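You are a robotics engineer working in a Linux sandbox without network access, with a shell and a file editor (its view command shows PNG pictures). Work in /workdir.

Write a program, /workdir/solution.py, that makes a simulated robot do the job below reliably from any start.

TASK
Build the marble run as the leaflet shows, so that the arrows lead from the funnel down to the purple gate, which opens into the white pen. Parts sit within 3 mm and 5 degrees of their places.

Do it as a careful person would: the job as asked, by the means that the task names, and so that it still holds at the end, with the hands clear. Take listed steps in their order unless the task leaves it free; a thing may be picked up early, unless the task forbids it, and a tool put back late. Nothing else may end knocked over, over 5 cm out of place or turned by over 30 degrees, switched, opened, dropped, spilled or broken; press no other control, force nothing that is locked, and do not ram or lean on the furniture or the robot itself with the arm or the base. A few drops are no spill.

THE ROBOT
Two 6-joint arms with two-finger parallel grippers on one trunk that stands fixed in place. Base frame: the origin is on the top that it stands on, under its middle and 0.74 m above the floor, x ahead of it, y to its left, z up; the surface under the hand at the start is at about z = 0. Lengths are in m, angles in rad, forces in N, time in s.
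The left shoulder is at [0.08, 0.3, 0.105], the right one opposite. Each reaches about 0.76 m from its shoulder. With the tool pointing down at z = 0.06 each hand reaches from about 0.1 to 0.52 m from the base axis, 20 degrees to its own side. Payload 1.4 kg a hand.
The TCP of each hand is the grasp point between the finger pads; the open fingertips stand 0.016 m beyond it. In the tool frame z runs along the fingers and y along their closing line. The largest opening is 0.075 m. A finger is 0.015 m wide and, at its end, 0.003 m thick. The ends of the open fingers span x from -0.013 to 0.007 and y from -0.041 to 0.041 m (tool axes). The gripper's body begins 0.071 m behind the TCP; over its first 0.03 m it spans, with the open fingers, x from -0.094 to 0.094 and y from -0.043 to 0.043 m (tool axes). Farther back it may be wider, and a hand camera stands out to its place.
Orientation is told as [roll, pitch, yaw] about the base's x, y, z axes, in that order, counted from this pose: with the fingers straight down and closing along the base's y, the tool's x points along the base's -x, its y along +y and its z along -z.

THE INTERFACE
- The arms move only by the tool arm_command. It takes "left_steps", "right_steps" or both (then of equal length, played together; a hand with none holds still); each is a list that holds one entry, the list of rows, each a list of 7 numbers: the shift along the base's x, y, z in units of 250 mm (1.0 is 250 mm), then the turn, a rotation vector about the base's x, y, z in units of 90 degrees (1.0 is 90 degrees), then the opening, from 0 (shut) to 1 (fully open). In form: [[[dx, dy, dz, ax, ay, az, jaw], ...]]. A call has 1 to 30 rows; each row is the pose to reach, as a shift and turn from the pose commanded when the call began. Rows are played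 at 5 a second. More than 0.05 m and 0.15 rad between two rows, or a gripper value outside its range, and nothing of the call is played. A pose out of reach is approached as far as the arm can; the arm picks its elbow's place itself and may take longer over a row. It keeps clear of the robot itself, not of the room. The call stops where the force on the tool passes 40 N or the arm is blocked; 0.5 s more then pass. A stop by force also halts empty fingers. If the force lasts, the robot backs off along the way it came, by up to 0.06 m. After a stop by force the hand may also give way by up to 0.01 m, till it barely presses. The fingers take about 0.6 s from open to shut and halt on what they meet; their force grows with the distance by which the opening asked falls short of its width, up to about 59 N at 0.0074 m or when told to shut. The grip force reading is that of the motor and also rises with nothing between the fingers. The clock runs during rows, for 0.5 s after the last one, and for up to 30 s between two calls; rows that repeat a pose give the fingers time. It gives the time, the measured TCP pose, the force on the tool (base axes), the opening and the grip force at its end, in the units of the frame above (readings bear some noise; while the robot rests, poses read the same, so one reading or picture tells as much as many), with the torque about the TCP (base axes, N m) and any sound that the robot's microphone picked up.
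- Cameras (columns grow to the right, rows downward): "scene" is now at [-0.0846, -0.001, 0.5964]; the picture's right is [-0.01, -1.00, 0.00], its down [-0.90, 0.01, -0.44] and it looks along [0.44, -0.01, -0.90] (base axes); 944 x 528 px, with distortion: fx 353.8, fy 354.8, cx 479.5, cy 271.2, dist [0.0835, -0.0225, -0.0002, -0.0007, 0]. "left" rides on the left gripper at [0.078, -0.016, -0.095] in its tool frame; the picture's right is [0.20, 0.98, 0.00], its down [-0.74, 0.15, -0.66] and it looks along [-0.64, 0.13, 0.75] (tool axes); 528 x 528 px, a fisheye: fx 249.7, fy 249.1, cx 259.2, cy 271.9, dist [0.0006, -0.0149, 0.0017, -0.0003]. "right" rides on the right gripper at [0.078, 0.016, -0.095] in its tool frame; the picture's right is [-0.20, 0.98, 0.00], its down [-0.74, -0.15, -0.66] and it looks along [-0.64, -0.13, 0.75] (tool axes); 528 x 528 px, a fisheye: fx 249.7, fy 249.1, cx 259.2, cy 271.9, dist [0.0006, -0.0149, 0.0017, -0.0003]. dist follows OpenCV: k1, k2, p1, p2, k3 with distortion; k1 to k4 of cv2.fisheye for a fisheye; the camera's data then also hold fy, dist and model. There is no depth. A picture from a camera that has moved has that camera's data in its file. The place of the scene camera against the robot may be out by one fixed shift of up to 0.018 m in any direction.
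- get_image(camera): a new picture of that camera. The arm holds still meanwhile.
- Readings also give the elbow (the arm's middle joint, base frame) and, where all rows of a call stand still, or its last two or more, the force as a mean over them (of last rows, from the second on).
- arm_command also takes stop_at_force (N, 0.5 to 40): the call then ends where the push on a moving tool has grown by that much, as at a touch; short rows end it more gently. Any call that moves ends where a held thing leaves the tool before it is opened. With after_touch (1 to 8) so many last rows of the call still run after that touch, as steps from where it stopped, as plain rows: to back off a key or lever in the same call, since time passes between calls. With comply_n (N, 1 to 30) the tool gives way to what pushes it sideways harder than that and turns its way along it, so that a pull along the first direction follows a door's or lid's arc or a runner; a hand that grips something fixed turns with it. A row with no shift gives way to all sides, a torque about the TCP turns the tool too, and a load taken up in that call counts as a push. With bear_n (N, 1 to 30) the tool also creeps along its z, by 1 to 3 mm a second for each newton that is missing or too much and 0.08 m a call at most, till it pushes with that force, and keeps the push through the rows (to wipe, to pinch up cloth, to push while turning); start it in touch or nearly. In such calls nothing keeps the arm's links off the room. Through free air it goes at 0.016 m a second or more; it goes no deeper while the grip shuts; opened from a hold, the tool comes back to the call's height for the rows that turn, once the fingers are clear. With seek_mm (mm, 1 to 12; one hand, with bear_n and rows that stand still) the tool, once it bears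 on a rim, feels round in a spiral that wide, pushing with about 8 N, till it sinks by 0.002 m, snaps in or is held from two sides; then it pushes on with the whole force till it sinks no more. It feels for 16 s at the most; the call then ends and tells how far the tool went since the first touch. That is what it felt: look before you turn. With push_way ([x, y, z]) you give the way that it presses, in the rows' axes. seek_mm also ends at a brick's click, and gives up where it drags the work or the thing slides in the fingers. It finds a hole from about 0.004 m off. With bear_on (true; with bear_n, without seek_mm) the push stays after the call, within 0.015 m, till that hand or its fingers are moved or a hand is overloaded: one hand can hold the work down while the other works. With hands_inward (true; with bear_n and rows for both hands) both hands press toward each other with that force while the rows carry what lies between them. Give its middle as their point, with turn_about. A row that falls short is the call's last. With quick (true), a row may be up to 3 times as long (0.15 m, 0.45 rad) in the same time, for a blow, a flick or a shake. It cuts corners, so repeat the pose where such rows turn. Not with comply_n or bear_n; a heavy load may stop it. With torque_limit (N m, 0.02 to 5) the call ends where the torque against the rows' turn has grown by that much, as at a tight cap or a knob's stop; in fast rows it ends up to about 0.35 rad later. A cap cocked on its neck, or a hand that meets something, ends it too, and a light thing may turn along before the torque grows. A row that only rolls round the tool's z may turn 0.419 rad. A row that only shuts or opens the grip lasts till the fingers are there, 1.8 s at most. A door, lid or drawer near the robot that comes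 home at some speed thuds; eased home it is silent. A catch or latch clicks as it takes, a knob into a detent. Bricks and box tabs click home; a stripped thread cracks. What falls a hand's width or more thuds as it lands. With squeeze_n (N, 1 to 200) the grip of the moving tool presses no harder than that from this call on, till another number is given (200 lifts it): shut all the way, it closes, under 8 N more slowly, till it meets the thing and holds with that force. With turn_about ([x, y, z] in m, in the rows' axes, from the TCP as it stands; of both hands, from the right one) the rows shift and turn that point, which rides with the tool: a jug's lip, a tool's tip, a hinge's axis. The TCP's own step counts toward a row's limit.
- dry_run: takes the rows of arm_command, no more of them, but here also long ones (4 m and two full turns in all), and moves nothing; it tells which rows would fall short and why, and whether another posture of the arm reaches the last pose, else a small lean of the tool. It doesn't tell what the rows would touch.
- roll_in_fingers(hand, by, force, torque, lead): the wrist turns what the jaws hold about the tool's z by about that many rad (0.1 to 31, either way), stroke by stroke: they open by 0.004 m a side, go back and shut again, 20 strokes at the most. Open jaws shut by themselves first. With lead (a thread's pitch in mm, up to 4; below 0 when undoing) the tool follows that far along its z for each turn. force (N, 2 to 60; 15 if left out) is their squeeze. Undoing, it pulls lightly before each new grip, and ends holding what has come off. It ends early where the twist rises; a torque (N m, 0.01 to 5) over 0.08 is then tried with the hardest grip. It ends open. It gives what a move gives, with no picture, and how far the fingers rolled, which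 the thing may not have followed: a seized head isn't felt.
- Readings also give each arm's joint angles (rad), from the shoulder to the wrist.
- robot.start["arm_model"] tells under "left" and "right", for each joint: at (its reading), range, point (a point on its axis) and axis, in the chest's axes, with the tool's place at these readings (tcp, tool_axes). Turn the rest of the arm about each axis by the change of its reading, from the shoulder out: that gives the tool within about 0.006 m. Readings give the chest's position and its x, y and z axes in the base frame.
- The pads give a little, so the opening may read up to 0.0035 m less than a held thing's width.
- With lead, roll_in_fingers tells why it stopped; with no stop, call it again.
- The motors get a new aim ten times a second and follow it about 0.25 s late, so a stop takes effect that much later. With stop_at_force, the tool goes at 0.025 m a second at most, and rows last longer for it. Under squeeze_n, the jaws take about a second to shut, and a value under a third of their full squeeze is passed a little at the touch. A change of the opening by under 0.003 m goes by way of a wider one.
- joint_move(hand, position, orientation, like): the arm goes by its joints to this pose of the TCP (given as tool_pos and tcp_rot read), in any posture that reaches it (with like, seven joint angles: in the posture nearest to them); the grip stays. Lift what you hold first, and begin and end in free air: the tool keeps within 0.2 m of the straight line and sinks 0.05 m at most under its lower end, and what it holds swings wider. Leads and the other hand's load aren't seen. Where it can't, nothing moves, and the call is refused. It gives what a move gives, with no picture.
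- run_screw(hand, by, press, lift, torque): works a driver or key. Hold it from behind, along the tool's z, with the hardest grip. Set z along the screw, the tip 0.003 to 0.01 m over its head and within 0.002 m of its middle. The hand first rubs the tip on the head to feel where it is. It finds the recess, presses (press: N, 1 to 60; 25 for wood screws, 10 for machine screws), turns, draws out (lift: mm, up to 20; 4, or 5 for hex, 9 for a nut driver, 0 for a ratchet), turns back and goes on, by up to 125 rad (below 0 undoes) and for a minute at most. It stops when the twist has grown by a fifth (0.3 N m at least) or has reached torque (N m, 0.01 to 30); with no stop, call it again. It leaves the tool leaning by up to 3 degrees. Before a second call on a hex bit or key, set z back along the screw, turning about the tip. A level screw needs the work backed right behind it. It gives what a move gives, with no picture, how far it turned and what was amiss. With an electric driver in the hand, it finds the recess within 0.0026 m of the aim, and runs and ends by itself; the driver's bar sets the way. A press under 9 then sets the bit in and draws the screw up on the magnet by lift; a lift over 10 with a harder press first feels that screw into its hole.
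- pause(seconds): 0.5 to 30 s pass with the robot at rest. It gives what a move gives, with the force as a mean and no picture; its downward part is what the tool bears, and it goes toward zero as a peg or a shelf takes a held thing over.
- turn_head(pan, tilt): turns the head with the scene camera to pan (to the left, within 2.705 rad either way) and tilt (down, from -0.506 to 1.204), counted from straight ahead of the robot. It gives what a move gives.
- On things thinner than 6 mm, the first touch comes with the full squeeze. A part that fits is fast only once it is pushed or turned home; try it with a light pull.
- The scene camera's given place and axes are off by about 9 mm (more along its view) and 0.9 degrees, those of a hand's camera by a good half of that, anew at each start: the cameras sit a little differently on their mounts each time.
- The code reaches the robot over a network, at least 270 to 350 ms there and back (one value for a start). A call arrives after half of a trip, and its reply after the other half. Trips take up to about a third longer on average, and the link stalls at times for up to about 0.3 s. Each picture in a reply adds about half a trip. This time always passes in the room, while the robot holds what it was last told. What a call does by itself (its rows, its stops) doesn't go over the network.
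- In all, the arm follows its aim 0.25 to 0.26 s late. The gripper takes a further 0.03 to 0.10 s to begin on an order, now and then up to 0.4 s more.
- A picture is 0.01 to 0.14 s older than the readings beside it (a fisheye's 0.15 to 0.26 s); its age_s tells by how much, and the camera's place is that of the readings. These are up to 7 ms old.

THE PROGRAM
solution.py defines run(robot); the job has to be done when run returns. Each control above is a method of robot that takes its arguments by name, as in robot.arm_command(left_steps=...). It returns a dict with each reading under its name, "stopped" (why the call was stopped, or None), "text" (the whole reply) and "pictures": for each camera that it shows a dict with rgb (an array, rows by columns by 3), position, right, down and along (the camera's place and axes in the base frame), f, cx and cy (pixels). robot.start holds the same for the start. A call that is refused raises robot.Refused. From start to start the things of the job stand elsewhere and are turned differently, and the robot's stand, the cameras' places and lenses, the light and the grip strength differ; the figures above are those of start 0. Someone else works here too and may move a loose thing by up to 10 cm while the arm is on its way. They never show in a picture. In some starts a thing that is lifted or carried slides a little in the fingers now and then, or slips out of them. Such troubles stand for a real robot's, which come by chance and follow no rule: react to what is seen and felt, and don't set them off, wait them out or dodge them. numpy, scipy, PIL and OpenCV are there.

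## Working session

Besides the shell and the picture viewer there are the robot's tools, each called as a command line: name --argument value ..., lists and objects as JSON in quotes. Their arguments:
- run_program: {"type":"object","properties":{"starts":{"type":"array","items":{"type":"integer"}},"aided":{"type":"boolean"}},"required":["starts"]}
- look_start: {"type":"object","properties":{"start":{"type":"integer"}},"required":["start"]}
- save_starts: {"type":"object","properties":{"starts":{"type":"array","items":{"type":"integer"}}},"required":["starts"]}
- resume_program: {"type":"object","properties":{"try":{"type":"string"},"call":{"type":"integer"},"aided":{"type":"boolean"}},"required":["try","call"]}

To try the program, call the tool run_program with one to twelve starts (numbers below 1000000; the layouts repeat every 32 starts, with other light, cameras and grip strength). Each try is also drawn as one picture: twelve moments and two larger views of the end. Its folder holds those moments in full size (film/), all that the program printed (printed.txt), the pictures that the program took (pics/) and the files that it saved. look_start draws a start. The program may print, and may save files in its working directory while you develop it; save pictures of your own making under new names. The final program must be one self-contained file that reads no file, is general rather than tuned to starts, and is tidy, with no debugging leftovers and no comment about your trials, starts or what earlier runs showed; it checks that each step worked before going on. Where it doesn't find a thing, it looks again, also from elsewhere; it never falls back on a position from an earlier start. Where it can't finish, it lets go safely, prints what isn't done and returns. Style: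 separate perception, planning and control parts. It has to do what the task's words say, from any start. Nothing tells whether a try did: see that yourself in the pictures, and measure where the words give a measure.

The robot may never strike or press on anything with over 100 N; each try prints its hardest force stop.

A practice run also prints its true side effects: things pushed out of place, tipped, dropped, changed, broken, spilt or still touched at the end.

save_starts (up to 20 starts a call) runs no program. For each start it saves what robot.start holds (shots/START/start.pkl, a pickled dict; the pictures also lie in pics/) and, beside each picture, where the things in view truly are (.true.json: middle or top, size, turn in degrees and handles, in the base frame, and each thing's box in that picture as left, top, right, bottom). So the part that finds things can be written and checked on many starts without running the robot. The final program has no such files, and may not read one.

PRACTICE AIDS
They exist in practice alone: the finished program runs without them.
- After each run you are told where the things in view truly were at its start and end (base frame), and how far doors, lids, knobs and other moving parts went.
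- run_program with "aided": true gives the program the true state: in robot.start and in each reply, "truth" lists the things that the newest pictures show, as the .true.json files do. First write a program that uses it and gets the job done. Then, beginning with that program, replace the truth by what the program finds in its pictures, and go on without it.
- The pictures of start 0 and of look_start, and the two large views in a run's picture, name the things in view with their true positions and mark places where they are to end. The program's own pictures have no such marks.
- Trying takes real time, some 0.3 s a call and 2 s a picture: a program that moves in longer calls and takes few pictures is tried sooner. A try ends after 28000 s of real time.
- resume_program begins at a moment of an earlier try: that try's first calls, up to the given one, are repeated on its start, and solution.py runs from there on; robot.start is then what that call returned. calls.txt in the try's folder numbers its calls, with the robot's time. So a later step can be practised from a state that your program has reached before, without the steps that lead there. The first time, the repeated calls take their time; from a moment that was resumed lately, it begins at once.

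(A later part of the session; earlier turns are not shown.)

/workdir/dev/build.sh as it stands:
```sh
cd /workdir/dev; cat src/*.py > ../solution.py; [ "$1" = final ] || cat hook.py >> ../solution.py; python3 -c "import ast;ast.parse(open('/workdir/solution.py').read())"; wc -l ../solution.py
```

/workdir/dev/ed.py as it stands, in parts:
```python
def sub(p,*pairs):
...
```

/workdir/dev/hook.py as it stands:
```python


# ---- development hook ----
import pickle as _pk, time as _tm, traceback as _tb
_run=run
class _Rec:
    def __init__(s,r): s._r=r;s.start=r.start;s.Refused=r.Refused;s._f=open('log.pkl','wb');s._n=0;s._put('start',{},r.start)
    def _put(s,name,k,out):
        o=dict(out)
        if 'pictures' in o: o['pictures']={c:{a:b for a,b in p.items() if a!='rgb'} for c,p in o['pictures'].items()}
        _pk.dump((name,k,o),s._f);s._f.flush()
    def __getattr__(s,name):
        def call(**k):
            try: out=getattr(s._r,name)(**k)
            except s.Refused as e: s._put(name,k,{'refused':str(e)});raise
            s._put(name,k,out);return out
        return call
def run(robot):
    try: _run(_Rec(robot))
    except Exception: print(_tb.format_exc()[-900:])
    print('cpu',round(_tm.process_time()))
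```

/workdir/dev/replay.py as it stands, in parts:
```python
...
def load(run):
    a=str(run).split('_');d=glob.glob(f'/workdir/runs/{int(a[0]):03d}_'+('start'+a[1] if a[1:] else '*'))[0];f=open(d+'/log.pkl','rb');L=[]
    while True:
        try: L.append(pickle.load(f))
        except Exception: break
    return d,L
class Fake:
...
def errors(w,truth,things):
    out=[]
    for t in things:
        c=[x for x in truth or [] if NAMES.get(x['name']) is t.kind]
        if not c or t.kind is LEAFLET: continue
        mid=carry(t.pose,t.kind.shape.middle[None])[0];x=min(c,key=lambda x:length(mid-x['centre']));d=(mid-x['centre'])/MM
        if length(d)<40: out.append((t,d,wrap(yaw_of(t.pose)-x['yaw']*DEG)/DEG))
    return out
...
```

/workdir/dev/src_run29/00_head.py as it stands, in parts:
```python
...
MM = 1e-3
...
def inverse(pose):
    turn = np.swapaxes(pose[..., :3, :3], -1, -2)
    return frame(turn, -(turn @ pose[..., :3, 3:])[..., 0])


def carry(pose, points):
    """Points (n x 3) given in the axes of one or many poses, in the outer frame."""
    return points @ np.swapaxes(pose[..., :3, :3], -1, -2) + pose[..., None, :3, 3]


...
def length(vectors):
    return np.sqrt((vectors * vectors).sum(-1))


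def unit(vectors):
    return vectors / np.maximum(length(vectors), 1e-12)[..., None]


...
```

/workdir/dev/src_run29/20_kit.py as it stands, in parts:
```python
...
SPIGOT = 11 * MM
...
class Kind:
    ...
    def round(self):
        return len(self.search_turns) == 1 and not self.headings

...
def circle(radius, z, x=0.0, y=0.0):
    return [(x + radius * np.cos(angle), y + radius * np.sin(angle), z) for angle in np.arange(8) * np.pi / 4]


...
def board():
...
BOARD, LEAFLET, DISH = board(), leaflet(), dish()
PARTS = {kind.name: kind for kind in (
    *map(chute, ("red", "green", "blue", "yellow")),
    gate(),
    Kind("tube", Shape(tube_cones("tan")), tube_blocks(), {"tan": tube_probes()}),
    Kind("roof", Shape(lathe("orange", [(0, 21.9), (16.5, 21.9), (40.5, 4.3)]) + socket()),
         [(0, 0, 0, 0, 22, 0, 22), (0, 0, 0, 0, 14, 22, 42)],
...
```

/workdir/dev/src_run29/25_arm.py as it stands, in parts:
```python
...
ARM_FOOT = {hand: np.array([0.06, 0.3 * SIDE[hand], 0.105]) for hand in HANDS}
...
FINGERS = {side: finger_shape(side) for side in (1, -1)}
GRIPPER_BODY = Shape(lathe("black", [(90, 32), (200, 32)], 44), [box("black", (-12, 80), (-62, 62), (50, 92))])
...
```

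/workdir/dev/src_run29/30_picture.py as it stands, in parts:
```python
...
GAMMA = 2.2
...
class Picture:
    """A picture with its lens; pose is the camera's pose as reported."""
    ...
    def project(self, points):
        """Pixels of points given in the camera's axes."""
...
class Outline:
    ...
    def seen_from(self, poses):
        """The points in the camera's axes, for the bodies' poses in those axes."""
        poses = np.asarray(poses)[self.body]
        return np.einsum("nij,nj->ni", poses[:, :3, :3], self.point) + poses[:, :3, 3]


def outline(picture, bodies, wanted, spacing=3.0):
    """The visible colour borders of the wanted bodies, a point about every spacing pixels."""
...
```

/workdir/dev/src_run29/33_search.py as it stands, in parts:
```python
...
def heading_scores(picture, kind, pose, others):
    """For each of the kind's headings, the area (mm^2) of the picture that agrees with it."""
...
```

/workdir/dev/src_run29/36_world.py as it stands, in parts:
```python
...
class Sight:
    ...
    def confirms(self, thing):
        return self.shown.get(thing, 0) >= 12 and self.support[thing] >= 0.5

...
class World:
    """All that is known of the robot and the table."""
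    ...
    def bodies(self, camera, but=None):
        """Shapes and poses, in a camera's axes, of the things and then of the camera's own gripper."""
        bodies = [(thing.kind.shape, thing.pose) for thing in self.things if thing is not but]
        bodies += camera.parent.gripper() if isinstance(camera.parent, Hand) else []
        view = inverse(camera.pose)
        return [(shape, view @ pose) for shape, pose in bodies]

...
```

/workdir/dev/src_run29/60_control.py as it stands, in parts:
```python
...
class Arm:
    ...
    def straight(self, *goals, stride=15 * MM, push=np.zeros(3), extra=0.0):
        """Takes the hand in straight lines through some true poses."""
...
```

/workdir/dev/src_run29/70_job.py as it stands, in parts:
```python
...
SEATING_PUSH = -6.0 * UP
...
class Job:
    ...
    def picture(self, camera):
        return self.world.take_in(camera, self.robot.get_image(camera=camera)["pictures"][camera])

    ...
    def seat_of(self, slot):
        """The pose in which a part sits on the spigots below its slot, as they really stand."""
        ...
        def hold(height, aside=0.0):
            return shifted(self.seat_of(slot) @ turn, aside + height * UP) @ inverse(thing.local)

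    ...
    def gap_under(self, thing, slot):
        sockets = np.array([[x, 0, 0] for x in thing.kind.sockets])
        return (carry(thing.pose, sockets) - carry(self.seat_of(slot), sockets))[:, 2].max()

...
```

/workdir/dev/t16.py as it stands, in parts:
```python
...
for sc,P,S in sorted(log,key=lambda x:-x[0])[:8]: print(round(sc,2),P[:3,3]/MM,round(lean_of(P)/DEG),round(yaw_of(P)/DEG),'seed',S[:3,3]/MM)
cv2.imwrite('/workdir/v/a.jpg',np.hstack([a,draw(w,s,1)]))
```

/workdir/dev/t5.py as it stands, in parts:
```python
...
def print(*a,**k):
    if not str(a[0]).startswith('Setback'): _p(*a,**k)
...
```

```bash
cd /workdir/dev; cat > e1.py <<'E'
from ed import sub
sub('70','''        arm.straight(hold(SPIGOT + 1.5 * MM, aside), hold(2 * MM, aside), stride=2.2 * MM)
        if self.gap_under(thing, slot) < 7 * MM:
            arm.straight(hold(0.0), stride=4 * MM, push=SEATING_PUSH)
''','''        plumb = self.plumb_shift(hand, slot)
        arm.straight(hold(SPIGOT + 1.5 * MM, aside), hold(2 * MM, aside + plumb), stride=2.2 * MM)
        if self.gap_under(thing, slot) < 7 * MM:
            arm.straight(hold(0.0, plumb), stride=4 * MM, push=SEATING_PUSH)
''','''    def bring(self, move):''','''    def plumb_shift(self, hand, slot):
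        """How far aside of its spigots a part is pressed home, so that their play does not add up."""
        place = (self.world.board.pose @ slot.on_board)[:3, 3]
        outward = unit((place - ARM_FOOT[hand.name]) * [1, 1, 0])
        return np.clip(place - self.seat_of(slot)[:3, 3], -MM, MM) * [1, 1, 0] + DRAW_IN * outward

    def bring(self, move):''','''SEAT_SEARCH =''','''DRAW_IN = 0.4 * MM  # by which an arm draws a part toward its foot as it presses
SEAT_SEARCH =''')
E
python3 e1.py; rm e1.py; cat src/33_search.py; grep -n "33[0-9] \|34[0-9] \|35[0-9] \|36[0-9] " /tmp/t28.txt | head -50
```

```text
# ======================================================================================
# Perception: searching a picture for things
# ======================================================================================

CELL = 4 * MM


class Overhead:
    """A picture laid over a rectangle of the table; view is the base frame in the camera's axes."""

    def __init__(self, picture, view, x_range, y_range):
        self.picture, self.view = picture, view
        self.xs, self.ys = np.arange(*x_range, CELL), np.arange(*y_range, CELL)
        self._pixels = {}

    def sample(self, layer, height):
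        """A layer of the picture at a height over the table; 0 where that is out of view."""
        level = round(height / CELL)
        if level not in self._pixels:
            grid = np.stack(np.broadcast_arrays(self.xs[:, None], self.ys, level * CELL), -1)
            points = grid @ self.view[:3, :3].T + self.view[:3, 3]
            self._pixels[level] = self.picture.project(points), self.picture.shows(points)
        pixels, shown = self._pixels[level]
        return self.picture.sample(pixels, layer) * shown

    def peaks(self, score, least):
        """Cells of the local maxima, the best first."""
        score = cv2.GaussianBlur(score, (0, 0), 1.0)
        cells = np.argwhere((score >= cv2.dilate(score, np.ones((9, 9)))) & (score > least))
        return cells[np.argsort(-score[tuple(cells.T)])]


def slid(layer, shift):
    """The layer as read at a shift (x, y; m) from each cell."""
    matrix = np.float32([[1, 0, -shift[1] / CELL], [0, 1, -shift[0] / CELL]])
    return cv2.warpAffine(layer, matrix, layer.shape[::-1])


def colour_seeds(overhead, kind):
    """Poses at which the kind's probes fall on its colours, the best first."""
    probes = {colour: MM * np.array(points, float) for colour, points in kind.probes.items()}
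    layers = {(colour, z): overhead.sample(overhead.picture.colour_map(colour), z)
              for colour, points in probes.items() for z in set(points[:, 2])}
    best = np.zeros((len(overhead.xs), len(overhead.ys)), np.float32)
    best_turn = np.zeros(best.shape)
    for turn in kind.search_turns:
        fills = [sum(slid(layers[colour, point[2]], point) for point in points @ axis_turn(2, turn).T) / len(points)
                 for colour, points in probes.items()]
        fill = np.prod(fills, 0) ** (1 / len(fills))
        best_turn[fill > best] = turn
        best = np.maximum(best, fill)
    return [upright(overhead.xs[i], overhead.ys[j], 0, best_turn[i, j]) for i, j in overhead.peaks(best, 0.4)]


def rim_seeds(overhead, radius, height):
    """Poses at which a bright, colourless ring lies at that height, the best first."""
    picture = overhead.picture
    bright = overhead.sample(np.log(picture.rgb.min(-1) + 0.05), height)
    pale = overhead.sample(picture.colour_map("cream"), height)
    score = np.zeros_like(bright)
    for way in np.array(circle(1, 0) + [point @ axis_turn(2, np.pi / 8) for point in circle(1, 0)]):
        rim, inside, outside = (slid(bright, (radius + extra) * way) for extra in (0, -8 * MM, 8 * MM))
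        score += slid(pale, radius * way) * (ramp(rim - inside, -0.02, 0.1) + ramp(rim - outside, -0.02, 0.1)) / 32
    return [upright(overhead.xs[i], overhead.ys[j]) for i, j in overhead.peaks(score, 0.35)]


def pale_seeds(overhead):
    """Poses at which something colourless stands out from the table, the best first."""
    bright = overhead.sample(np.log(overhead.picture.rgb.min(-1) + 0.05), 20 * MM)
    pale = cv2.erode(overhead.sample(overhead.picture.colour_map("cream"), 20 * MM), np.ones((3, 3)))
    uneven = ramp(cv2.morphologyEx(bright, cv2.MORPH_GRADIENT, np.ones((3, 3))), 0.04, 0.15)
    return [upright(overhead.xs[i], overhead.ys[j]) for i, j in overhead.peaks(cv2.blur(pale * uneven, (13, 13)), 0.25)]


@dataclass
class View:
    """A picture, with the base frame and the known bodies in its camera's axes."""
    picture: Picture
    base: np.ndarray
    bodies: list

    def scores(self, kind, pose, trials, blur):
        """How well a kind's outline suits at trial poses near a pose, give or take blur; None if it is hidden."""
        picture, body = self.picture, (kind.shape, self.base @ pose)
        borders = outline(picture, [body] + self.bodies, [0])
        if len(borders) < max(10, 0.3 * len(outline(picture, [body], [0]))):
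            return None
        borders = borders[~np.isin(borders.inner, INK)]
        pixels = picture.project(np.swapaxes(carry(self.base @ trials, borders.point), 0, 1))
        side = max(1.3, blur * picture.focal[0] / length(body[1][:3, 3])) * borders.normal[:, None]
        inside, outside = picture.sample(pixels - side), picture.sample(pixels + side)
        contrast = ramp(length(inside - outside) / (length(inside + outside) + 0.05), 0.005, 0.05)
        return (border_matches(borders, inside, outside) * contrast).mean(0)

    def polish(self, kind, pose, plane=np.eye(3), turns=1):
        """Slides and turns a pose in the x-y plane of some axes to where the outline suits best.

        Gives the score there, the pose, and the score where it began.
        """
        first = None
        for step, count in ((3 * MM, 4), (1 * MM, 2)):
            shifts, plain = step * np.arange(-count, count + 1), kind.round and abs(pose[:3, 2] @ plane[:, 2]) > 0.99
            x, y, turn = np.array(list(itertools.product(shifts, shifts, [0] if plain else step / 0.07 * np.arange(-turns, turns + 1)))).T
            middle = frame(plane, kind.middle(pose))
            trials = middle @ upright(x, y, 0, turn) @ inverse(middle) @ pose
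            scores = self.scores(kind, pose, trials, 0.6 * step)
            if scores is None:
                return 0.0, pose, 0.0
            first = scores[len(scores) // 2] if first is None else first
            score, pose = scores.max(), trials[scores.argmax()]
        return score, pose, first


class Quarry:
    """What pictures from several sides tell of a part that may lie near a point in any way at all."""
    UNSEEN = 0.8  # the worth of a cell that a picture tells nothing of

    def __init__(self, kind, point, taken):
        reach = kind.shape.reach + 50 * MM
        low = np.maximum(point - reach, [-np.inf, -np.inf, 0])
        self.kind, self.point, self.views = kind, point, []
        self.cells = np.stack(np.meshgrid(*map(np.arange, low, point + reach, [CELL] * 3), indexing="ij"), -1)
        self.fill = 1.0 * (taken.gaps(self.cells) > -CELL)
        self.random = np.random.default_rng(0)

    def add(self, view, blind):
        """Carves away the cells that do not show the part's colour, but for those that blind marks."""
        picture, left = view.picture, self.fill > 0.1
        points = carry(view.base, self.cells[left])
        layer = cv2.morphologyEx(picture.colour_map(self.kind.colour), cv2.MORPH_CLOSE, np.ones((7, 7)))
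        self.fill[left] *= np.where(~picture.shows(points) | blind(points), self.UNSEEN,
                                    ramp(picture.sample(picture.project(points), layer), 0.0, 0.6))
        self.views.append(view)

    def _moved(self, poses, steps):
        """Poses moved by steps: a shift, then a turn about the part's middle as the travel of its ends."""
        middle, turns = frame(place=self.kind.shape.middle), Rotation.from_rotvec(steps[:, 3:] / self.kind.shape.reach)
        return poses @ middle @ frame(turns.as_matrix(), steps[:, :3]) @ inverse(middle)

    def _carved(self):
        """Poses at which the part lies well within the cells that are left."""
        fill, skin = ndimage.gaussian_filter(self.fill, 0.7), self.kind.shape.surface()

        def rate(poses):
            places = (carry(poses, skin) - self.cells[0, 0, 0]) / CELL
            return ndimage.map_coordinates(fill, np.moveaxis(places, -1, 0), order=1).mean(-1)

        thick = ndimage.gaussian_filter(self.fill, 2.0)
        labels = ndimage.label(thick >= 0.45 * thick.max())[0]
        middle = self.cells[labels == labels.flat[thick.argmax()]].mean(0)
        poses = frame(Rotation.random(3000, random_state=0).as_matrix(), middle) @ frame(place=-self.kind.shape.middle)
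        poses = poses[np.argsort(-rate(poses))[:200:5]]
        for size in np.geomspace(8 * MM, MM, 14):
            trials = self._moved(poses[:, None], np.r_[np.zeros((1, 6)), self.random.normal(0, size, (50, 6))])
            poses = trials[np.arange(len(poses)), rate(trials).argmax(1)]
        return list(poses)

    def _settle(self, pose, size):
        """One round of moving a pose every way toward where its outline suits all pictures; gives score and pose."""
        steps = self.random.normal(0, size, (150, 6))
        trials = self._moved(pose, steps)
        scores = [view.scores(self.kind, pose, trials, size) for view in self.views]
        scores = np.mean([np.full(len(steps), 0.3) if score is None else score for score in scores], 0)
        best = np.argsort(-scores)[:8]
        return scores[best].mean(), self._moved(pose, steps[best].mean(0, keepdims=True))[0]

    def locate(self):
        """The part's pose, or None."""
        kind = self.kind
        rests = [shifted(rest, self.point - kind.middle(rest)) for rest in (np.eye(4), *kind.falls)]
        poses = self._carved() if kind.probes else [self.views[0].polish(kind, rest)[1] for rest in rests]
        for size, kept in ((3, 20), (3, 12), (2.2, 8), (1.6, 5), (1.2, 3), (0.8, 2), (0.6, 1), (0.4, 1)):
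            trials = sorted((self._settle(pose, size * MM) for pose in poses), key=lambda trial: -trial[0])[:kept]
            poses = [pose for _, pose in trials]
        return poses[0] if trials[0][0] > 0.4 else None


def table_edges(picture, view):
    """The y at which the grey table ends on the right and on the left, as far as is seen."""
    overhead = Overhead(picture, view, (0.0, 0.7), (-1.1, 1.1))
    red, green, blue = (overhead.sample(np.ascontiguousarray(picture.rgb[..., k]), 0) for k in range(3))
    top = np.max([red, green, blue], 0)
    tint = (top - np.min([red, green, blue], 0)) / (top + 1e-3)
    grey = ((tint < 0.07) & (top > 0.45)).sum(0) / np.maximum((top > 0.45).sum(0), 20)
    edges = []
    for side in (-1, 1):
        beyond = np.flatnonzero(overhead.ys * side > 0.33)[::side]
        edges.append(overhead.ys[beyond[np.cumsum(grey[beyond] - 0.35).argmax()]])
    return tuple(edges)


def heading_scores(picture, kind, pose, others):
    """For each of the kind's headings, the area (mm^2) of the picture that agrees with it."""
    spacing = 1.25
    middle = carry(pose, np.array([[0, 0, 0.02]]))[0]
    across = np.linalg.svd(middle[None])[2][1:]
    grid = MM * np.array(list(itertools.product(np.arange(-34, 34, spacing), repeat=2)))
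    points = middle + grid @ across
    points = points[picture.shows(points) & (cast(others, unit(points))[0] > length(middle))]
    own = np.array([np.isin(cast([(kind.shape, pose @ upright(0, 0, 0, turn))], unit(points))[1],
                            [COLOUR[kind.colour], COLOUR["hole"]]) for turn in kind.headings])
    if own.all(0).sum() < 50:
        return np.zeros(len(own))
    pixels = picture.project(points)
    light = picture.sample(pixels, picture.light)
    chroma = light - light.mean(1, keepdims=True)
    usual = np.median(chroma[own.all(0)], 0)
    share = np.clip(chroma @ usual / (usual @ usual + 1e-9), 0, 1.2)
    share *= ramp(picture.sample(pixels, picture.colour_map(kind.colour)), 0.0, 0.3)
    return own @ (share - 0.5) * spacing ** 2


155:330   look check_seat/seat tub:0.87/152[ 4.4  4.2 -0.8]-45 blu:0.91/115[ 4.1  3.9 -0.6]-0
156:332   scene 17 roo:0.44/8
157:332 MOVE left green chute [448.1 334.6  -0. ] -> [120. -12.   0.] tilt 10 cost 3.8
158:335   look take/advance gre:0.95/349[ 3.4  4.9 -0.6]0 red:0.88/225[ 2.9  4.6 -0.6]-0
159:335 SETBACK the green chute points another way than it seemed to
161:341   scene 17 roo:0.43/9
162:341 MOVE left green chute [448.3 334.8  -0. ] -> [120. -12.   0.] tilt 10 cost 4.4
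163:343   look take/advance gre:0.86/355[ 2.7  5.  -0.6]-180 red:0.94/222[ 2.9  4.6 -0.6]-0
164:347   look check_load/take gre:0.90/235[ 2.6  5.1 -0.4]180 red:0.96/207[ 2.8  4.6 -0.6]-0
165:349   look check_load/bring gre:0.81/237[2.8 3.4 0.7]179 gat:0.70/10[ 4.   3.4 -0.8]-1
166:355   look put_down/advance gre:0.87/357[ 3.1  3.5 -0.6]-180 gat:0.70/22[ 4.   3.3 -0.8]-1
167:357   scene 17 roo:0.44/8
168:357 MOVE right green chute [119.  -11.5   0. ] -> green chute on A-B in storey 3 tilt 40 cost 0.5
169:360   look take/advance gre:0.88/306[ 3.3  3.6 -0.6]180 tub:1.00/21[ 4.1  4.2 -0.6]-45
170:360 SETBACK the green chute points another way than it seemed to
172:367   scene 17 roo:0.44/8
173:367 MOVE left green chute [119.2 -11.4  -0. ] -> [240. 188.   0.] tilt 10 cost 3.8
174:369   look take/advance gre:0.86/353[ 3.1  3.6 -0.6]-0 gat:0.73/22[ 3.9  3.4 -0.8]-1
```

```bash
cd /workdir/dev; cat > t21.py <<'E'
"""t21.py RUN hi: dumps heading judgements (votes and crops)"""
from replay import *
if os.environ.get("X"): exec(open("/workdir/dev/"+os.environ["X"]).read())
run,hi=sys.argv[1],int(sys.argv[2]);r=Fake(run);job=Job(r);w=job.world;out=[]
jh=World.judge_heading
def jh2(self,s,t,least=0.0):
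    kind,camera=t.kind,s.camera
    pose=inverse(camera.pose)@t.pose;others=self.bodies(camera,t)
    sc=heading_scores(s.picture,kind,pose,others)
    e=errors(w,r.truth,[t]);before=t.votes.copy()
    jh(self,s,t,least)
    if len(kind.sockets)==2:
        print(r.i,kind.name,sys._getframe(1).f_code.co_name,sys._getframe(2).f_code.co_name,'score %.0f'%(sc[0]-sc[1]),'prior %.0f'%(before[0]-before[1]),'err',e and round(e[0][2]),flush=True)
        out.append((r.i,kind.name,s.picture,pose,[(None,p) for _,p in others],sc,e and e[0][2]))
        s.picture._maps={}
        pickle.dump((r.i,kind.name,s.picture.rgb.astype(np.float16),{k:v for k,v in vars(s.picture).items() if k not in('rgb','light','_maps')},pose,sc,e and e[0][2]),open(f'/workdir/bench/hd_{run}_{r.i}.pkl','wb'))
    if r.i>hi: raise End
World.judge_heading=jh2
print0=print
try: job.run()
except End as e: print('end',e)
E
SRC=src_run26 X=exp_slip.py timeout 550 python3 t21.py 26_28 400 2>&1 | grep -v Setback; cat lib.py
```

```text
The gate is no longer where it was.
209 blue chute inspect find_heading score 28 prior 0 err 0
235 blue chute recheck_heading take score 0 prior 28 err 0
259 blue chute inspect find_heading score 36 prior 0 err 0
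264 blue chute recheck_heading take score 0 prior 36 err 0
280 blue chute recheck_heading check_seat score -4 prior 36 err 0
285 green chute inspect find_heading score -31 prior 0 err -180
335 green chute recheck_heading take score -36 prior 31 err 0
343 green chute recheck_heading take score -7 prior 5 err -180
360 green chute recheck_heading take score -4 prior -2 err 180
369 green chute recheck_heading take score 24 prior 6 err 0
386 green chute recheck_heading take score -1 prior 30 err 0
407 green chute recheck_heading check_seat score 2 prior 30 err 0
end 
import sys,json,pickle,time,glob,os;sys.path.insert(0,'/workdir/dev')
os.environ.setdefault('OPENBLAS_NUM_THREADS','1')
for _f in sorted(glob.glob('/workdir/dev/'+os.environ.get('SRC','src')+'/*.py')): exec(compile(open(_f).read(),_f,'exec'))
np.set_printoptions(precision=2,suppress=True,linewidth=170)
from lay import truth
NAMES={'marble run board':BOARD,'marble run leaflet':LEAFLET,'purple gate':PARTS['gate'],'tower tube':PARTS['tube'],'tower roof':PARTS['roof'],'marble funnel':PARTS['funnel'],**{k:v for k,v in PARTS.items() if 'chute' in k}}
def truth_pose(t):
    T=upright(t['centre'][0],t['centre'][1],t['foot_top_z'][0],t['yaw']*DEG)
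    if 'leaflet' in t['name']: return T@upright(0,-.0965)
    return T@upright(-.0035,0) if t['name']=='purple gate' else T
def draw(world,sight,scale=2,things=None):
    pic=sight.picture;bodies=world.bodies(sight.camera);B=outline(pic,bodies,range(len(bodies)-pic.fisheye));X=B.seen_from([b[1] for b in bodies]);px=pic.project(X)
    im=cv2.resize(np.clip(pic.rgb[...,::-1]*170,0,255).astype(np.uint8),None,fx=scale,fy=scale,interpolation=cv2.INTER_CUBIC)
    if len(B):
      off,q=find_edges(pic,B,px,np.full(len(B),3.))
      for p,o,w in zip(px,off,q): cv2.circle(im,tuple(((p+.5)*scale*16-8).astype(int).tolist()),int(5*scale),(0,255,0) if w>.25 and abs(o)<1.5 else (255,0,255),-1,cv2.LINE_AA,4)
    return np.ascontiguousarray(im[::-1,::-1]) if pic.fisheye else im
```

```bash
cd /workdir/dev; grep -n "plumb\|DRAW_IN" src/70_job.py; cat > t22.py <<'E'
from lib import *
ims=[]
for f in sys.argv[1:]:
    i,name,rgb,meta,pose,sc,e=pickle.load(open(f'/workdir/bench/hd_{f}.pkl','rb'))
    p=Picture.__new__(Picture);vars(p).update(meta);p.rgb=rgb.astype(np.float32);p.light=p.rgb**GAMMA;p._maps={}
    c=p.project(carry(pose,np.array([[0,0,.02]])))[0]
    im=np.clip(p.rgb[...,::-1]*170,0,255).astype(np.uint8);S=4;R=70
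    M=np.float32([[S,0,S*(R-c[0])+S/2],[0,S,S*(R-c[1])+S/2]]);cr=cv2.warpAffine(im,M,(2*R*S,2*R*S),flags=cv2.INTER_CUBIC)
    k=PARTS[name];B=outline(p,[(k.shape,pose)],[0],2);px=p.project(B.seen_from([pose]))
    for q in px: cv2.circle(cr,tuple((M@np.r_[q,1]).astype(int).tolist()),1,(255,0,255),-1)
    cr=np.ascontiguousarray(cr[::-1,::-1]);cv2.putText(cr,f'{f} {sc[0]-sc[1]:.0f} err {e}'[:26],(5,18),0,.6,(0,0,255),2);ims.append(cr)
while len(ims)%3: ims.append(0*ims[0])
cv2.imwrite('/workdir/v/a.jpg',np.vstack([np.hstack(ims[i:i+3]) for i in range(0,len(ims),3)]))
E
python3 t22.py 26_28_285 26_28_335 26_28_343 26_28_360 26_28_235 26_28_280
```

```text
7:DRAW_IN = 0.4 * MM  # by which an arm draws a part toward its foot as it presses
319:    def plumb_shift(self, hand, slot):
323:        return np.clip(place - self.seat_of(slot)[:3, 3], -MM, MM) * [1, 1, 0] + DRAW_IN * outward
370:        plumb = self.plumb_shift(hand, slot)
371:        arm.straight(hold(SPIGOT + 1.5 * MM, aside), hold(2 * MM, aside + plumb), stride=2.2 * MM)
373:            arm.straight(hold(0.0, plumb), stride=4 * MM, push=SEATING_PUSH)
```

View /workdir/v/a.jpg

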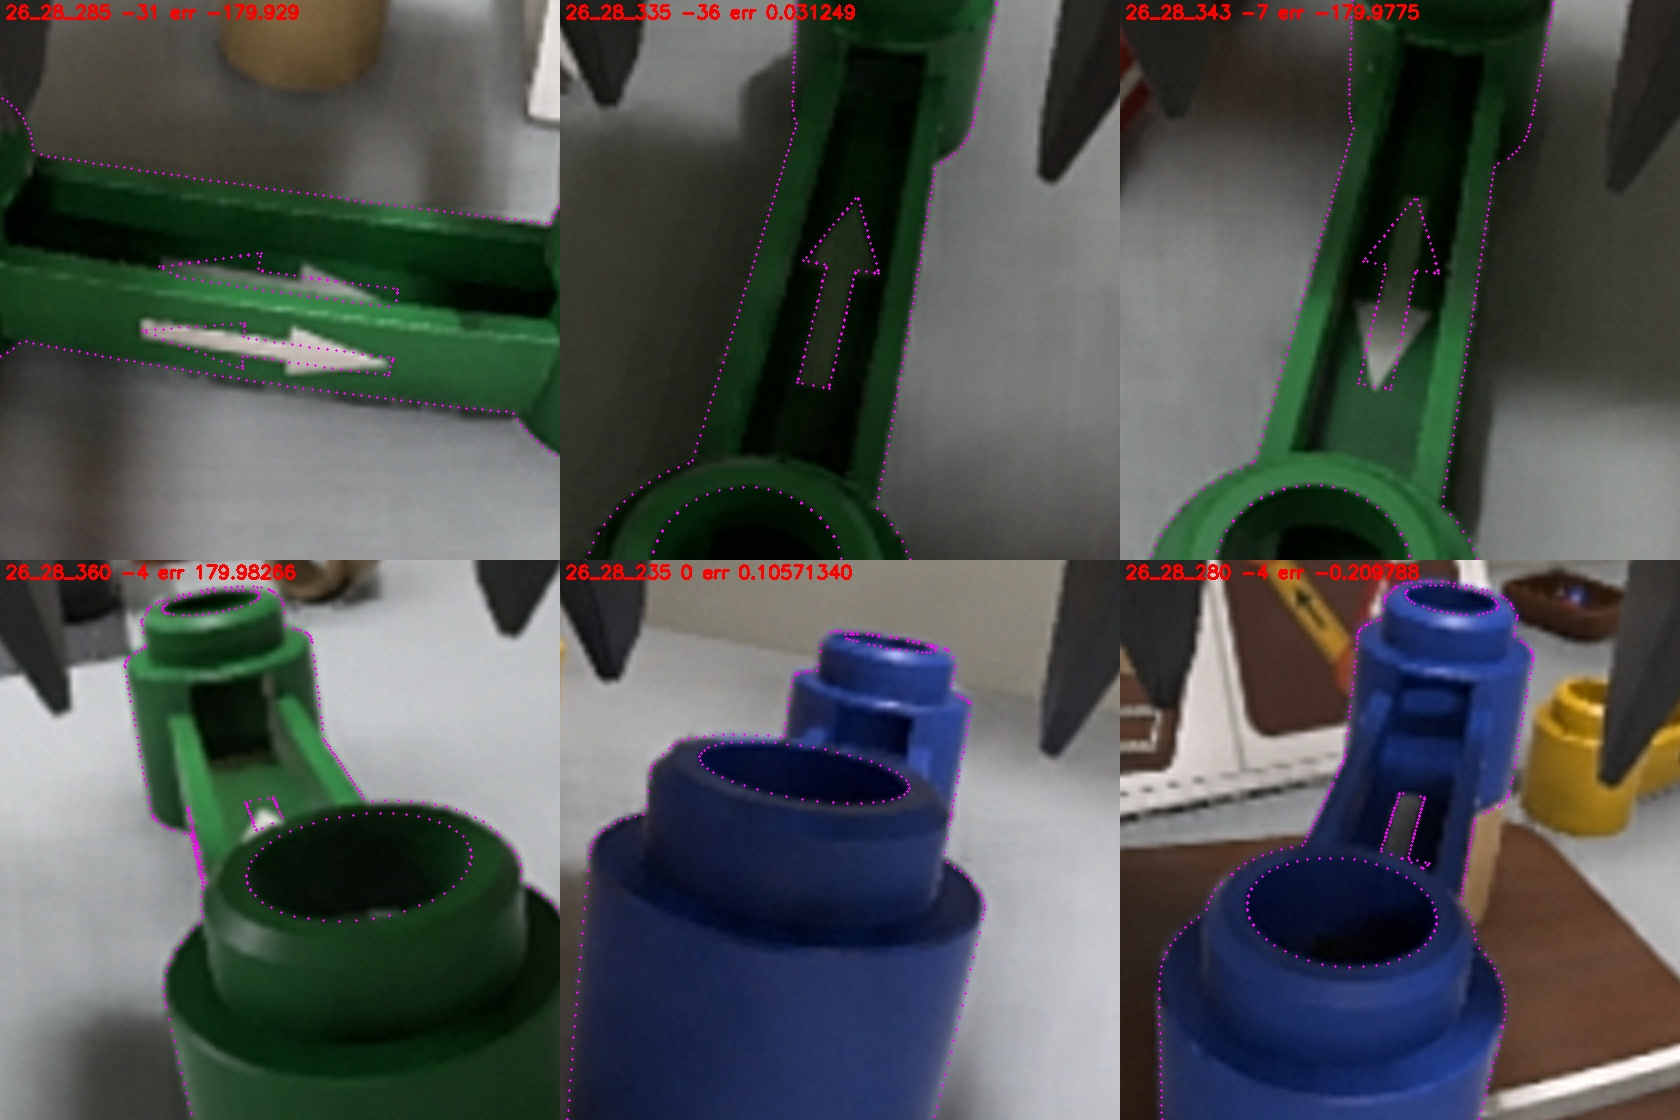

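```bash
cd /workdir/dev; rm -f /workdir/bench/hd_*.pkl; cat > t21.py <<'E'
"""t21.py RUN: dumps every hand-camera look at a chute, for testing heading scores"""
from replay import *
if os.environ.get("X"): exec(open("/workdir/dev/"+os.environ["X"]).read())
run=sys.argv[1];r=Fake(run);job=Job(r);w=job.world;out=[];files=list(r.files)
KEY={id(k.shape):n for n,k in {**PARTS,'BOARD':BOARD,'LEAFLET':LEAFLET,'DISH':DISH}.items()};KEY.update({id(FINGERS[1]):'f1',id(FINGERS[-1]):'f-1',id(GRIPPER_BODY):'body'})
fit=World.fit
def fit2(self,s):
    fit(self,s)
    if s.picture.fisheye:
        who=sys._getframe(2).f_code.co_name;cam=[k for k,v in w.cameras.items() if v is s.camera][0]
        for t in w.things:
            pose=inverse(s.camera.pose)@t.pose
            if len(t.kind.sockets)==2 and s.confirms(t) and length(pose[:3,3])<.3:
                e=errors(w,r.truth,[t])
                if e and not t.fallen: out.append(dict(run=run,i=r.i,who=who,kind=t.kind.name,file=files[len(files)-len(r.files)-1],white=w.whites.get(cam),meta={k:v for k,v in vars(s.picture).items() if k not in('rgb','light','_maps')},pose=pose,others=[(KEY[id(sh)],p) for sh,p in self.bodies(s.camera,t)],err=e[0][2],support=s.support[t]))
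    return s
World.fit=fit2
try: job.run()
except End as e: print('end',e)
pickle.dump(out,open(f'/workdir/bench/hd_{run}.pkl','wb'));print(run,len(out))
E
cat > hd.sh <<'E'
for r in "$@"; do case $r in 24*) S=src_run24;X=;; 25*) S=src_run25;X=;; 26*) S=src_run26;X=exp_slip.py;; esac; SRC=$S X=$X python3 t21.py $r 2>&1 | tail -1; done
E
(bash hd.sh 26_28 25_44 25_46 25_49 24_10 24_13 24_24 > /tmp/hd1.txt &  bash hd.sh 25_50 25_51 25_53 25_54 24_11 24_20 24_25 > /tmp/hd2.txt &) ; bash build.sh
```

```text
2539 ../solution.py
```

run_program --starts '[128,129,130,131]'

```text
start 128: the program ran to its end; ended at 832 s after 410 calls; force stops 0; side effects: none; picture: runs/030_start128/film.png
truly, at the start (base frame, m): marble run board middle [0.409, 0.011, 0.016], turned -90.0 degrees; purple gate middle [0.108, -0.06, 0.025], turned 97.0 degrees; blue chute middle [0.23, -0.31, 0.025], turned -85.0 degrees; green chute middle [0.481, 0.296, 0.025], turned -90.0 degrees; yellow chute middle [0.427, -0.27, 0.025], turned -99.0 degrees; red chute middle [0.369, 0.327, 0.025], turned -83.0 degrees; tower tube middle [0.252, 0.074, 0.025], turned -151.0 degrees; tower tube middle [0.232, 0.314, 0.025], turned -108.0 degrees; tower tube middle [0.3, 0.188, 0.025], turned -142.0 degrees; tower tube middle [0.281, 0.525, 0.025], turned -119.0 degrees; tower tube middle [0.333, -0.289, 0.025], turned 19.0 degrees; tower tube middle [0.584, -0.241, 0.025], turned 7.0 degrees; marble funnel middle [0.368, -0.533, 0.021], turned 22.0 degrees; tower roof middle [0.424, 0.513, 0.021], turned 10.0 degrees; tower roof middle [0.309, -0.374, 0.021], turned -176.0 degrees; marble middle [0.629, -0.33, 0.012], turned -90.0 degrees
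truly, at the end (base frame, m): marble run board middle [0.409, 0.011, 0.016], turned -90.0 degrees; purple gate middle [0.351, 0.018, 0.046], turned -90.0 degrees; blue chute middle [0.409, -0.013, 0.084], turned 149.0 degrees; green chute middle [0.468, 0.02, 0.122], turned -91.0 degrees; yellow chute middle [0.41, 0.054, 0.16], turned 29.0 degrees; red chute middle [0.409, -0.013, 0.198], turned 149.0 degrees; tower tube middle [0.351, 0.021, 0.122], turned -151.0 degrees; tower tube middle [0.469, 0.087, 0.198], turned -79.0 degrees; tower tube middle [0.468, 0.087, 0.084], turned -142.0 degrees; tower tube middle [0.468, 0.088, 0.046], turned 166.0 degrees; tower tube middle [0.467, -0.047, 0.046], turned 49.0 degrees; tower tube middle [0.467, -0.048, 0.16], turned 21.0 degrees; marble funnel middle [0.468, -0.048, 0.232], turned 97.0 degrees; tower roof middle [0.351, 0.021, 0.232], turned -65.0 degrees; tower roof middle [0.469, 0.087, 0.232], turned -56.0 degrees
The marble run is built.
cpu 116

start 129: the program ran to its end; ended at 1249 s after 536 calls; force stops 0; side effects: none; picture: runs/030_start129/film.png
truly, at the start (base frame, m): marble run board middle [0.353, 0.3, 0.016], turned -86.0 degrees; purple gate middle [0.178, 0.181, 0.025], turned 38.0 degrees; blue chute middle [0.406, 0.054, 0.025], turned 92.0 degrees; green chute middle [0.528, 0.584, 0.025], turned 14.0 degrees; yellow chute middle [0.136, -0.115, 0.025], turned -59.0 degrees; red chute middle [0.37, 0.588, 0.025], turned 85.0 degrees; tower tube middle [0.294, 0.655, 0.025], turned -21.0 degrees; tower tube middle [0.248, 0.807, 0.025], turned 8.0 degrees; tower tube middle [0.197, 0.543, 0.025], turned -1.0 degrees; tower tube middle [0.078, 0.506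, 0.025], turned 99.0 degrees; tower tube middle [0.283, 0.107, 0.025], turned -177.0 degrees; tower tube middle [0.497, -0.223, 0.025], turned -60.0 degrees; marble funnel middle [0.064, 0.146, 0.021], turned 149.0 degrees; tower roof middle [0.42, 0.721, 0.021], turned -174.0 degrees; tower roof middle [0.569, 0.012, 0.021], turned -34.0 degrees; marble run leaflet middle [0.61, 0.3, 0.133], turned -93.0 degrees
truly, at the end (base frame, m): marble run board middle [0.353, 0.3, 0.016], turned -86.0 degrees; purple gate middle [0.294, 0.302, 0.046], turned -85.0 degrees; blue chute middle [0.355, 0.276, 0.084], turned 154.0 degrees; green chute middle [0.41, 0.314, 0.122], turned -86.0 degrees; yellow chute middle [0.349, 0.343, 0.16], turned 34.0 degrees; red chute middle [0.354, 0.276, 0.198], turned 154.0 degrees; tower tube middle [0.294, 0.305, 0.122], turned -63.0 degrees; tower tube middle [0.415, 0.247, 0.16], turned -78.0 degrees; tower tube middle [0.406, 0.381, 0.046], turned -43.0 degrees; tower tube middle [0.416, 0.247, 0.046], turned -2.0 degrees; tower tube middle [0.405, 0.381, 0.084], turned -128.0 degrees; tower tube middle [0.405, 0.381, 0.198], turned 48.0 degrees; marble funnel middle [0.415, 0.247, 0.232], turned -105.0 degrees; tower roof middle [0.405, 0.381, 0.232], turned 144.0 degrees; tower roof middle [0.294, 0.305, 0.232], turned -21.0 degrees
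Setback: the fingers did not close on the green chute.
Setback: the fingers did not close on the green chute.
Setback: the fingers did not close on the green chute.
Setback: the funnel is not to be seen where it was.
The marble run is built.
cpu 156

start 130: the program ran to its end; ended at 937 s after 437 calls; force stops 0; side effects: none; picture: runs/030_start130/film.png
truly, at the start (base frame, m): marble run board middle [0.245, 0.018, 0.016], turned 17.0 degrees; purple gate middle [0.238, -0.493, 0.025], turned 70.0 degrees; blue chute middle [0.352, -0.286, 0.025], turned 102.0 degrees; green chute middle [0.433, -0.003, 0.025], turned -91.0 degrees; yellow chute middle [0.451, -0.223, 0.025], turned -104.0 degrees; red chute middle [0.359, 0.265, 0.025], turned 85.0 degrees; tower tube middle [0.177, 0.238, 0.025], turned -118.0 degrees; tower tube middle [0.5, 0.355, 0.025], turned -145.0 degrees; tower tube middle [0.275, 0.193, 0.025], turned -20.0 degrees; tower tube middle [0.555, 0.209, 0.025], turned 91.0 degrees; tower tube middle [0.533, -0.397, 0.025], turned 152.0 degrees; tower tube middle [0.431, -0.423, 0.025], turned 162.0 degrees; marble funnel middle [0.478, -0.541, 0.021], turned -161.0 degrees; tower roof middle [0.251, 0.325, 0.021], turned 160.0 degrees; tower roof middle [0.238, -0.271, 0.021], turned -38.0 degrees; marble middle [0.629, -0.38, 0.012], turned -90.0 degrees
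truly, at the end (base frame, m): marble run board middle [0.245, 0.018, 0.016], turned 17.0 degrees; purple gate middle [0.256, -0.04, 0.046], turned 18.0 degrees; blue chute middle [0.268, 0.025, 0.084], turned -103.0 degrees; green chute middle [0.218, 0.071, 0.122], turned 17.0 degrees; yellow chute middle [0.203, 0.006, 0.16], turned 137.0 degrees; red chute middle [0.267, 0.025, 0.198], turned -103.0 degrees; tower tube middle [0.153, 0.052, 0.198], turned -99.0 degrees; tower tube middle [0.283, 0.091, 0.046], turned 172.0 degrees; tower tube middle [0.154, 0.052, 0.046], turned -78.0 degrees; tower tube middle [0.283, 0.091, 0.16], turned 109.0 degrees; tower tube middle [0.252, -0.041, 0.122], turned -145.0 degrees; tower tube middle [0.154, 0.051, 0.084], turned -106.0 degrees; marble funnel middle [0.283, 0.091, 0.232], turned -68.0 degrees; tower roof middle [0.153, 0.052, 0.232], turned 27.0 degrees; tower roof middle [0.252, -0.04, 0.232], turned -65.0 degrees
Setback: the red chute has slipped out of the fingers.
Setback: the left arm stopped short: stopped in row 1 (left hand): the held thing left the tool; the commanded pose is now the measured one.
Setback: the left arm stopped short: out of reach.
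Setback: the roof is not to be seen where it was.
The marble run is built.
cpu 118

start 131: the program ran to its end; ended at 992 s after 452 calls; force stops 0; side effects: none; picture: runs/030_start131/film.png
truly, at the start (base frame, m): marble run board middle [0.334, -0.177, 0.016], turned 76.0 degrees; purple gate middle [0.215, -0.538, 0.025], turned -126.0 degrees; blue chute middle [0.308, -0.464, 0.025], turned 82.0 degrees; green chute middle [0.395, 0.08, 0.025], turned -87.0 degrees; yellow chute middle [0.262, -0.694, 0.025], turned 97.0 degrees; red chute middle [0.307, 0.121, 0.025], turned 88.0 degrees; tower tube middle [0.159, -0.051, 0.025], turned -45.0 degrees; tower tube middle [0.384, 0.321, 0.025], turned -160.0 degrees; tower tube middle [0.508, 0.097, 0.025], turned 32.0 degrees; tower tube middle [0.194, 0.118, 0.025], turned 16.0 degrees; tower tube middle [0.448, -0.48, 0.025], turned -69.0 degrees; tower tube middle [0.392, -0.377, 0.025], turned 3.0 degrees; marble funnel middle [0.056, -0.558, 0.021], turned -93.0 degrees; tower roof middle [0.469, 0.254, 0.021], turned 57.0 degrees; tower roof middle [0.381, -0.652, 0.021], turned -146.0 degrees; marble run leaflet middle [0.57, -0.19, 0.133], turned -90.0 degrees
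truly, at the end (base frame, m): marble run board middle [0.334, -0.177, 0.016], turned 76.0 degrees; purple gate middle [0.389, -0.198, 0.046], turned 76.0 degrees; blue chute middle [0.339, -0.154, 0.084], turned -44.0 degrees; green chute middle [0.274, -0.173, 0.122], turned 76.0 degrees; yellow chute middle [0.323, -0.22, 0.16], turned -164.0 degrees; red chute middle [0.34, -0.154, 0.198], turned -44.0 degrees; tower tube middle [0.291, -0.107, 0.046], turned -74.0 degrees; tower tube middle [0.291, -0.107, 0.16], turned 125.0 degrees; tower tube middle [0.259, -0.239, 0.198], turned 17.0 degrees; tower tube middle [0.258, -0.238, 0.046], turned -58.0 degrees; tower tube middle [0.388, -0.201, 0.122], turned -23.0 degrees; tower tube middle [0.258, -0.238, 0.084], turned 32.0 degrees; marble funnel middle [0.291, -0.108, 0.232], turned 13.0 degrees; tower roof middle [0.259, -0.239, 0.232], turned -32.0 degrees; tower roof middle [0.389, -0.201, 0.232], turned -85.0 degrees
Setback: the tube is not to be seen where it was.
The marble run is built.
cpu 126
```

```bash
cd /workdir/dev; cp -r src src_run30; ls /workdir/runs/030_start129; cat /tmp/hd1.txt /tmp/hd2.txt; pgrep -af t21; grep -l "truly" /workdir/runs/030_start129/* 2>/dev/null
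```

```text
calls.txt
film
film.png
log.pkl
pics
printed.txt
solution.py
26_28 283
25_44 170
25_46 175
25_49 155
24_10 197
24_13 186
24_24 182
25_50 177
25_51 214
25_53 182
25_54 193
24_11 177
24_20 241
24_25 176
/workdir/runs/030_start129/solution.py
```

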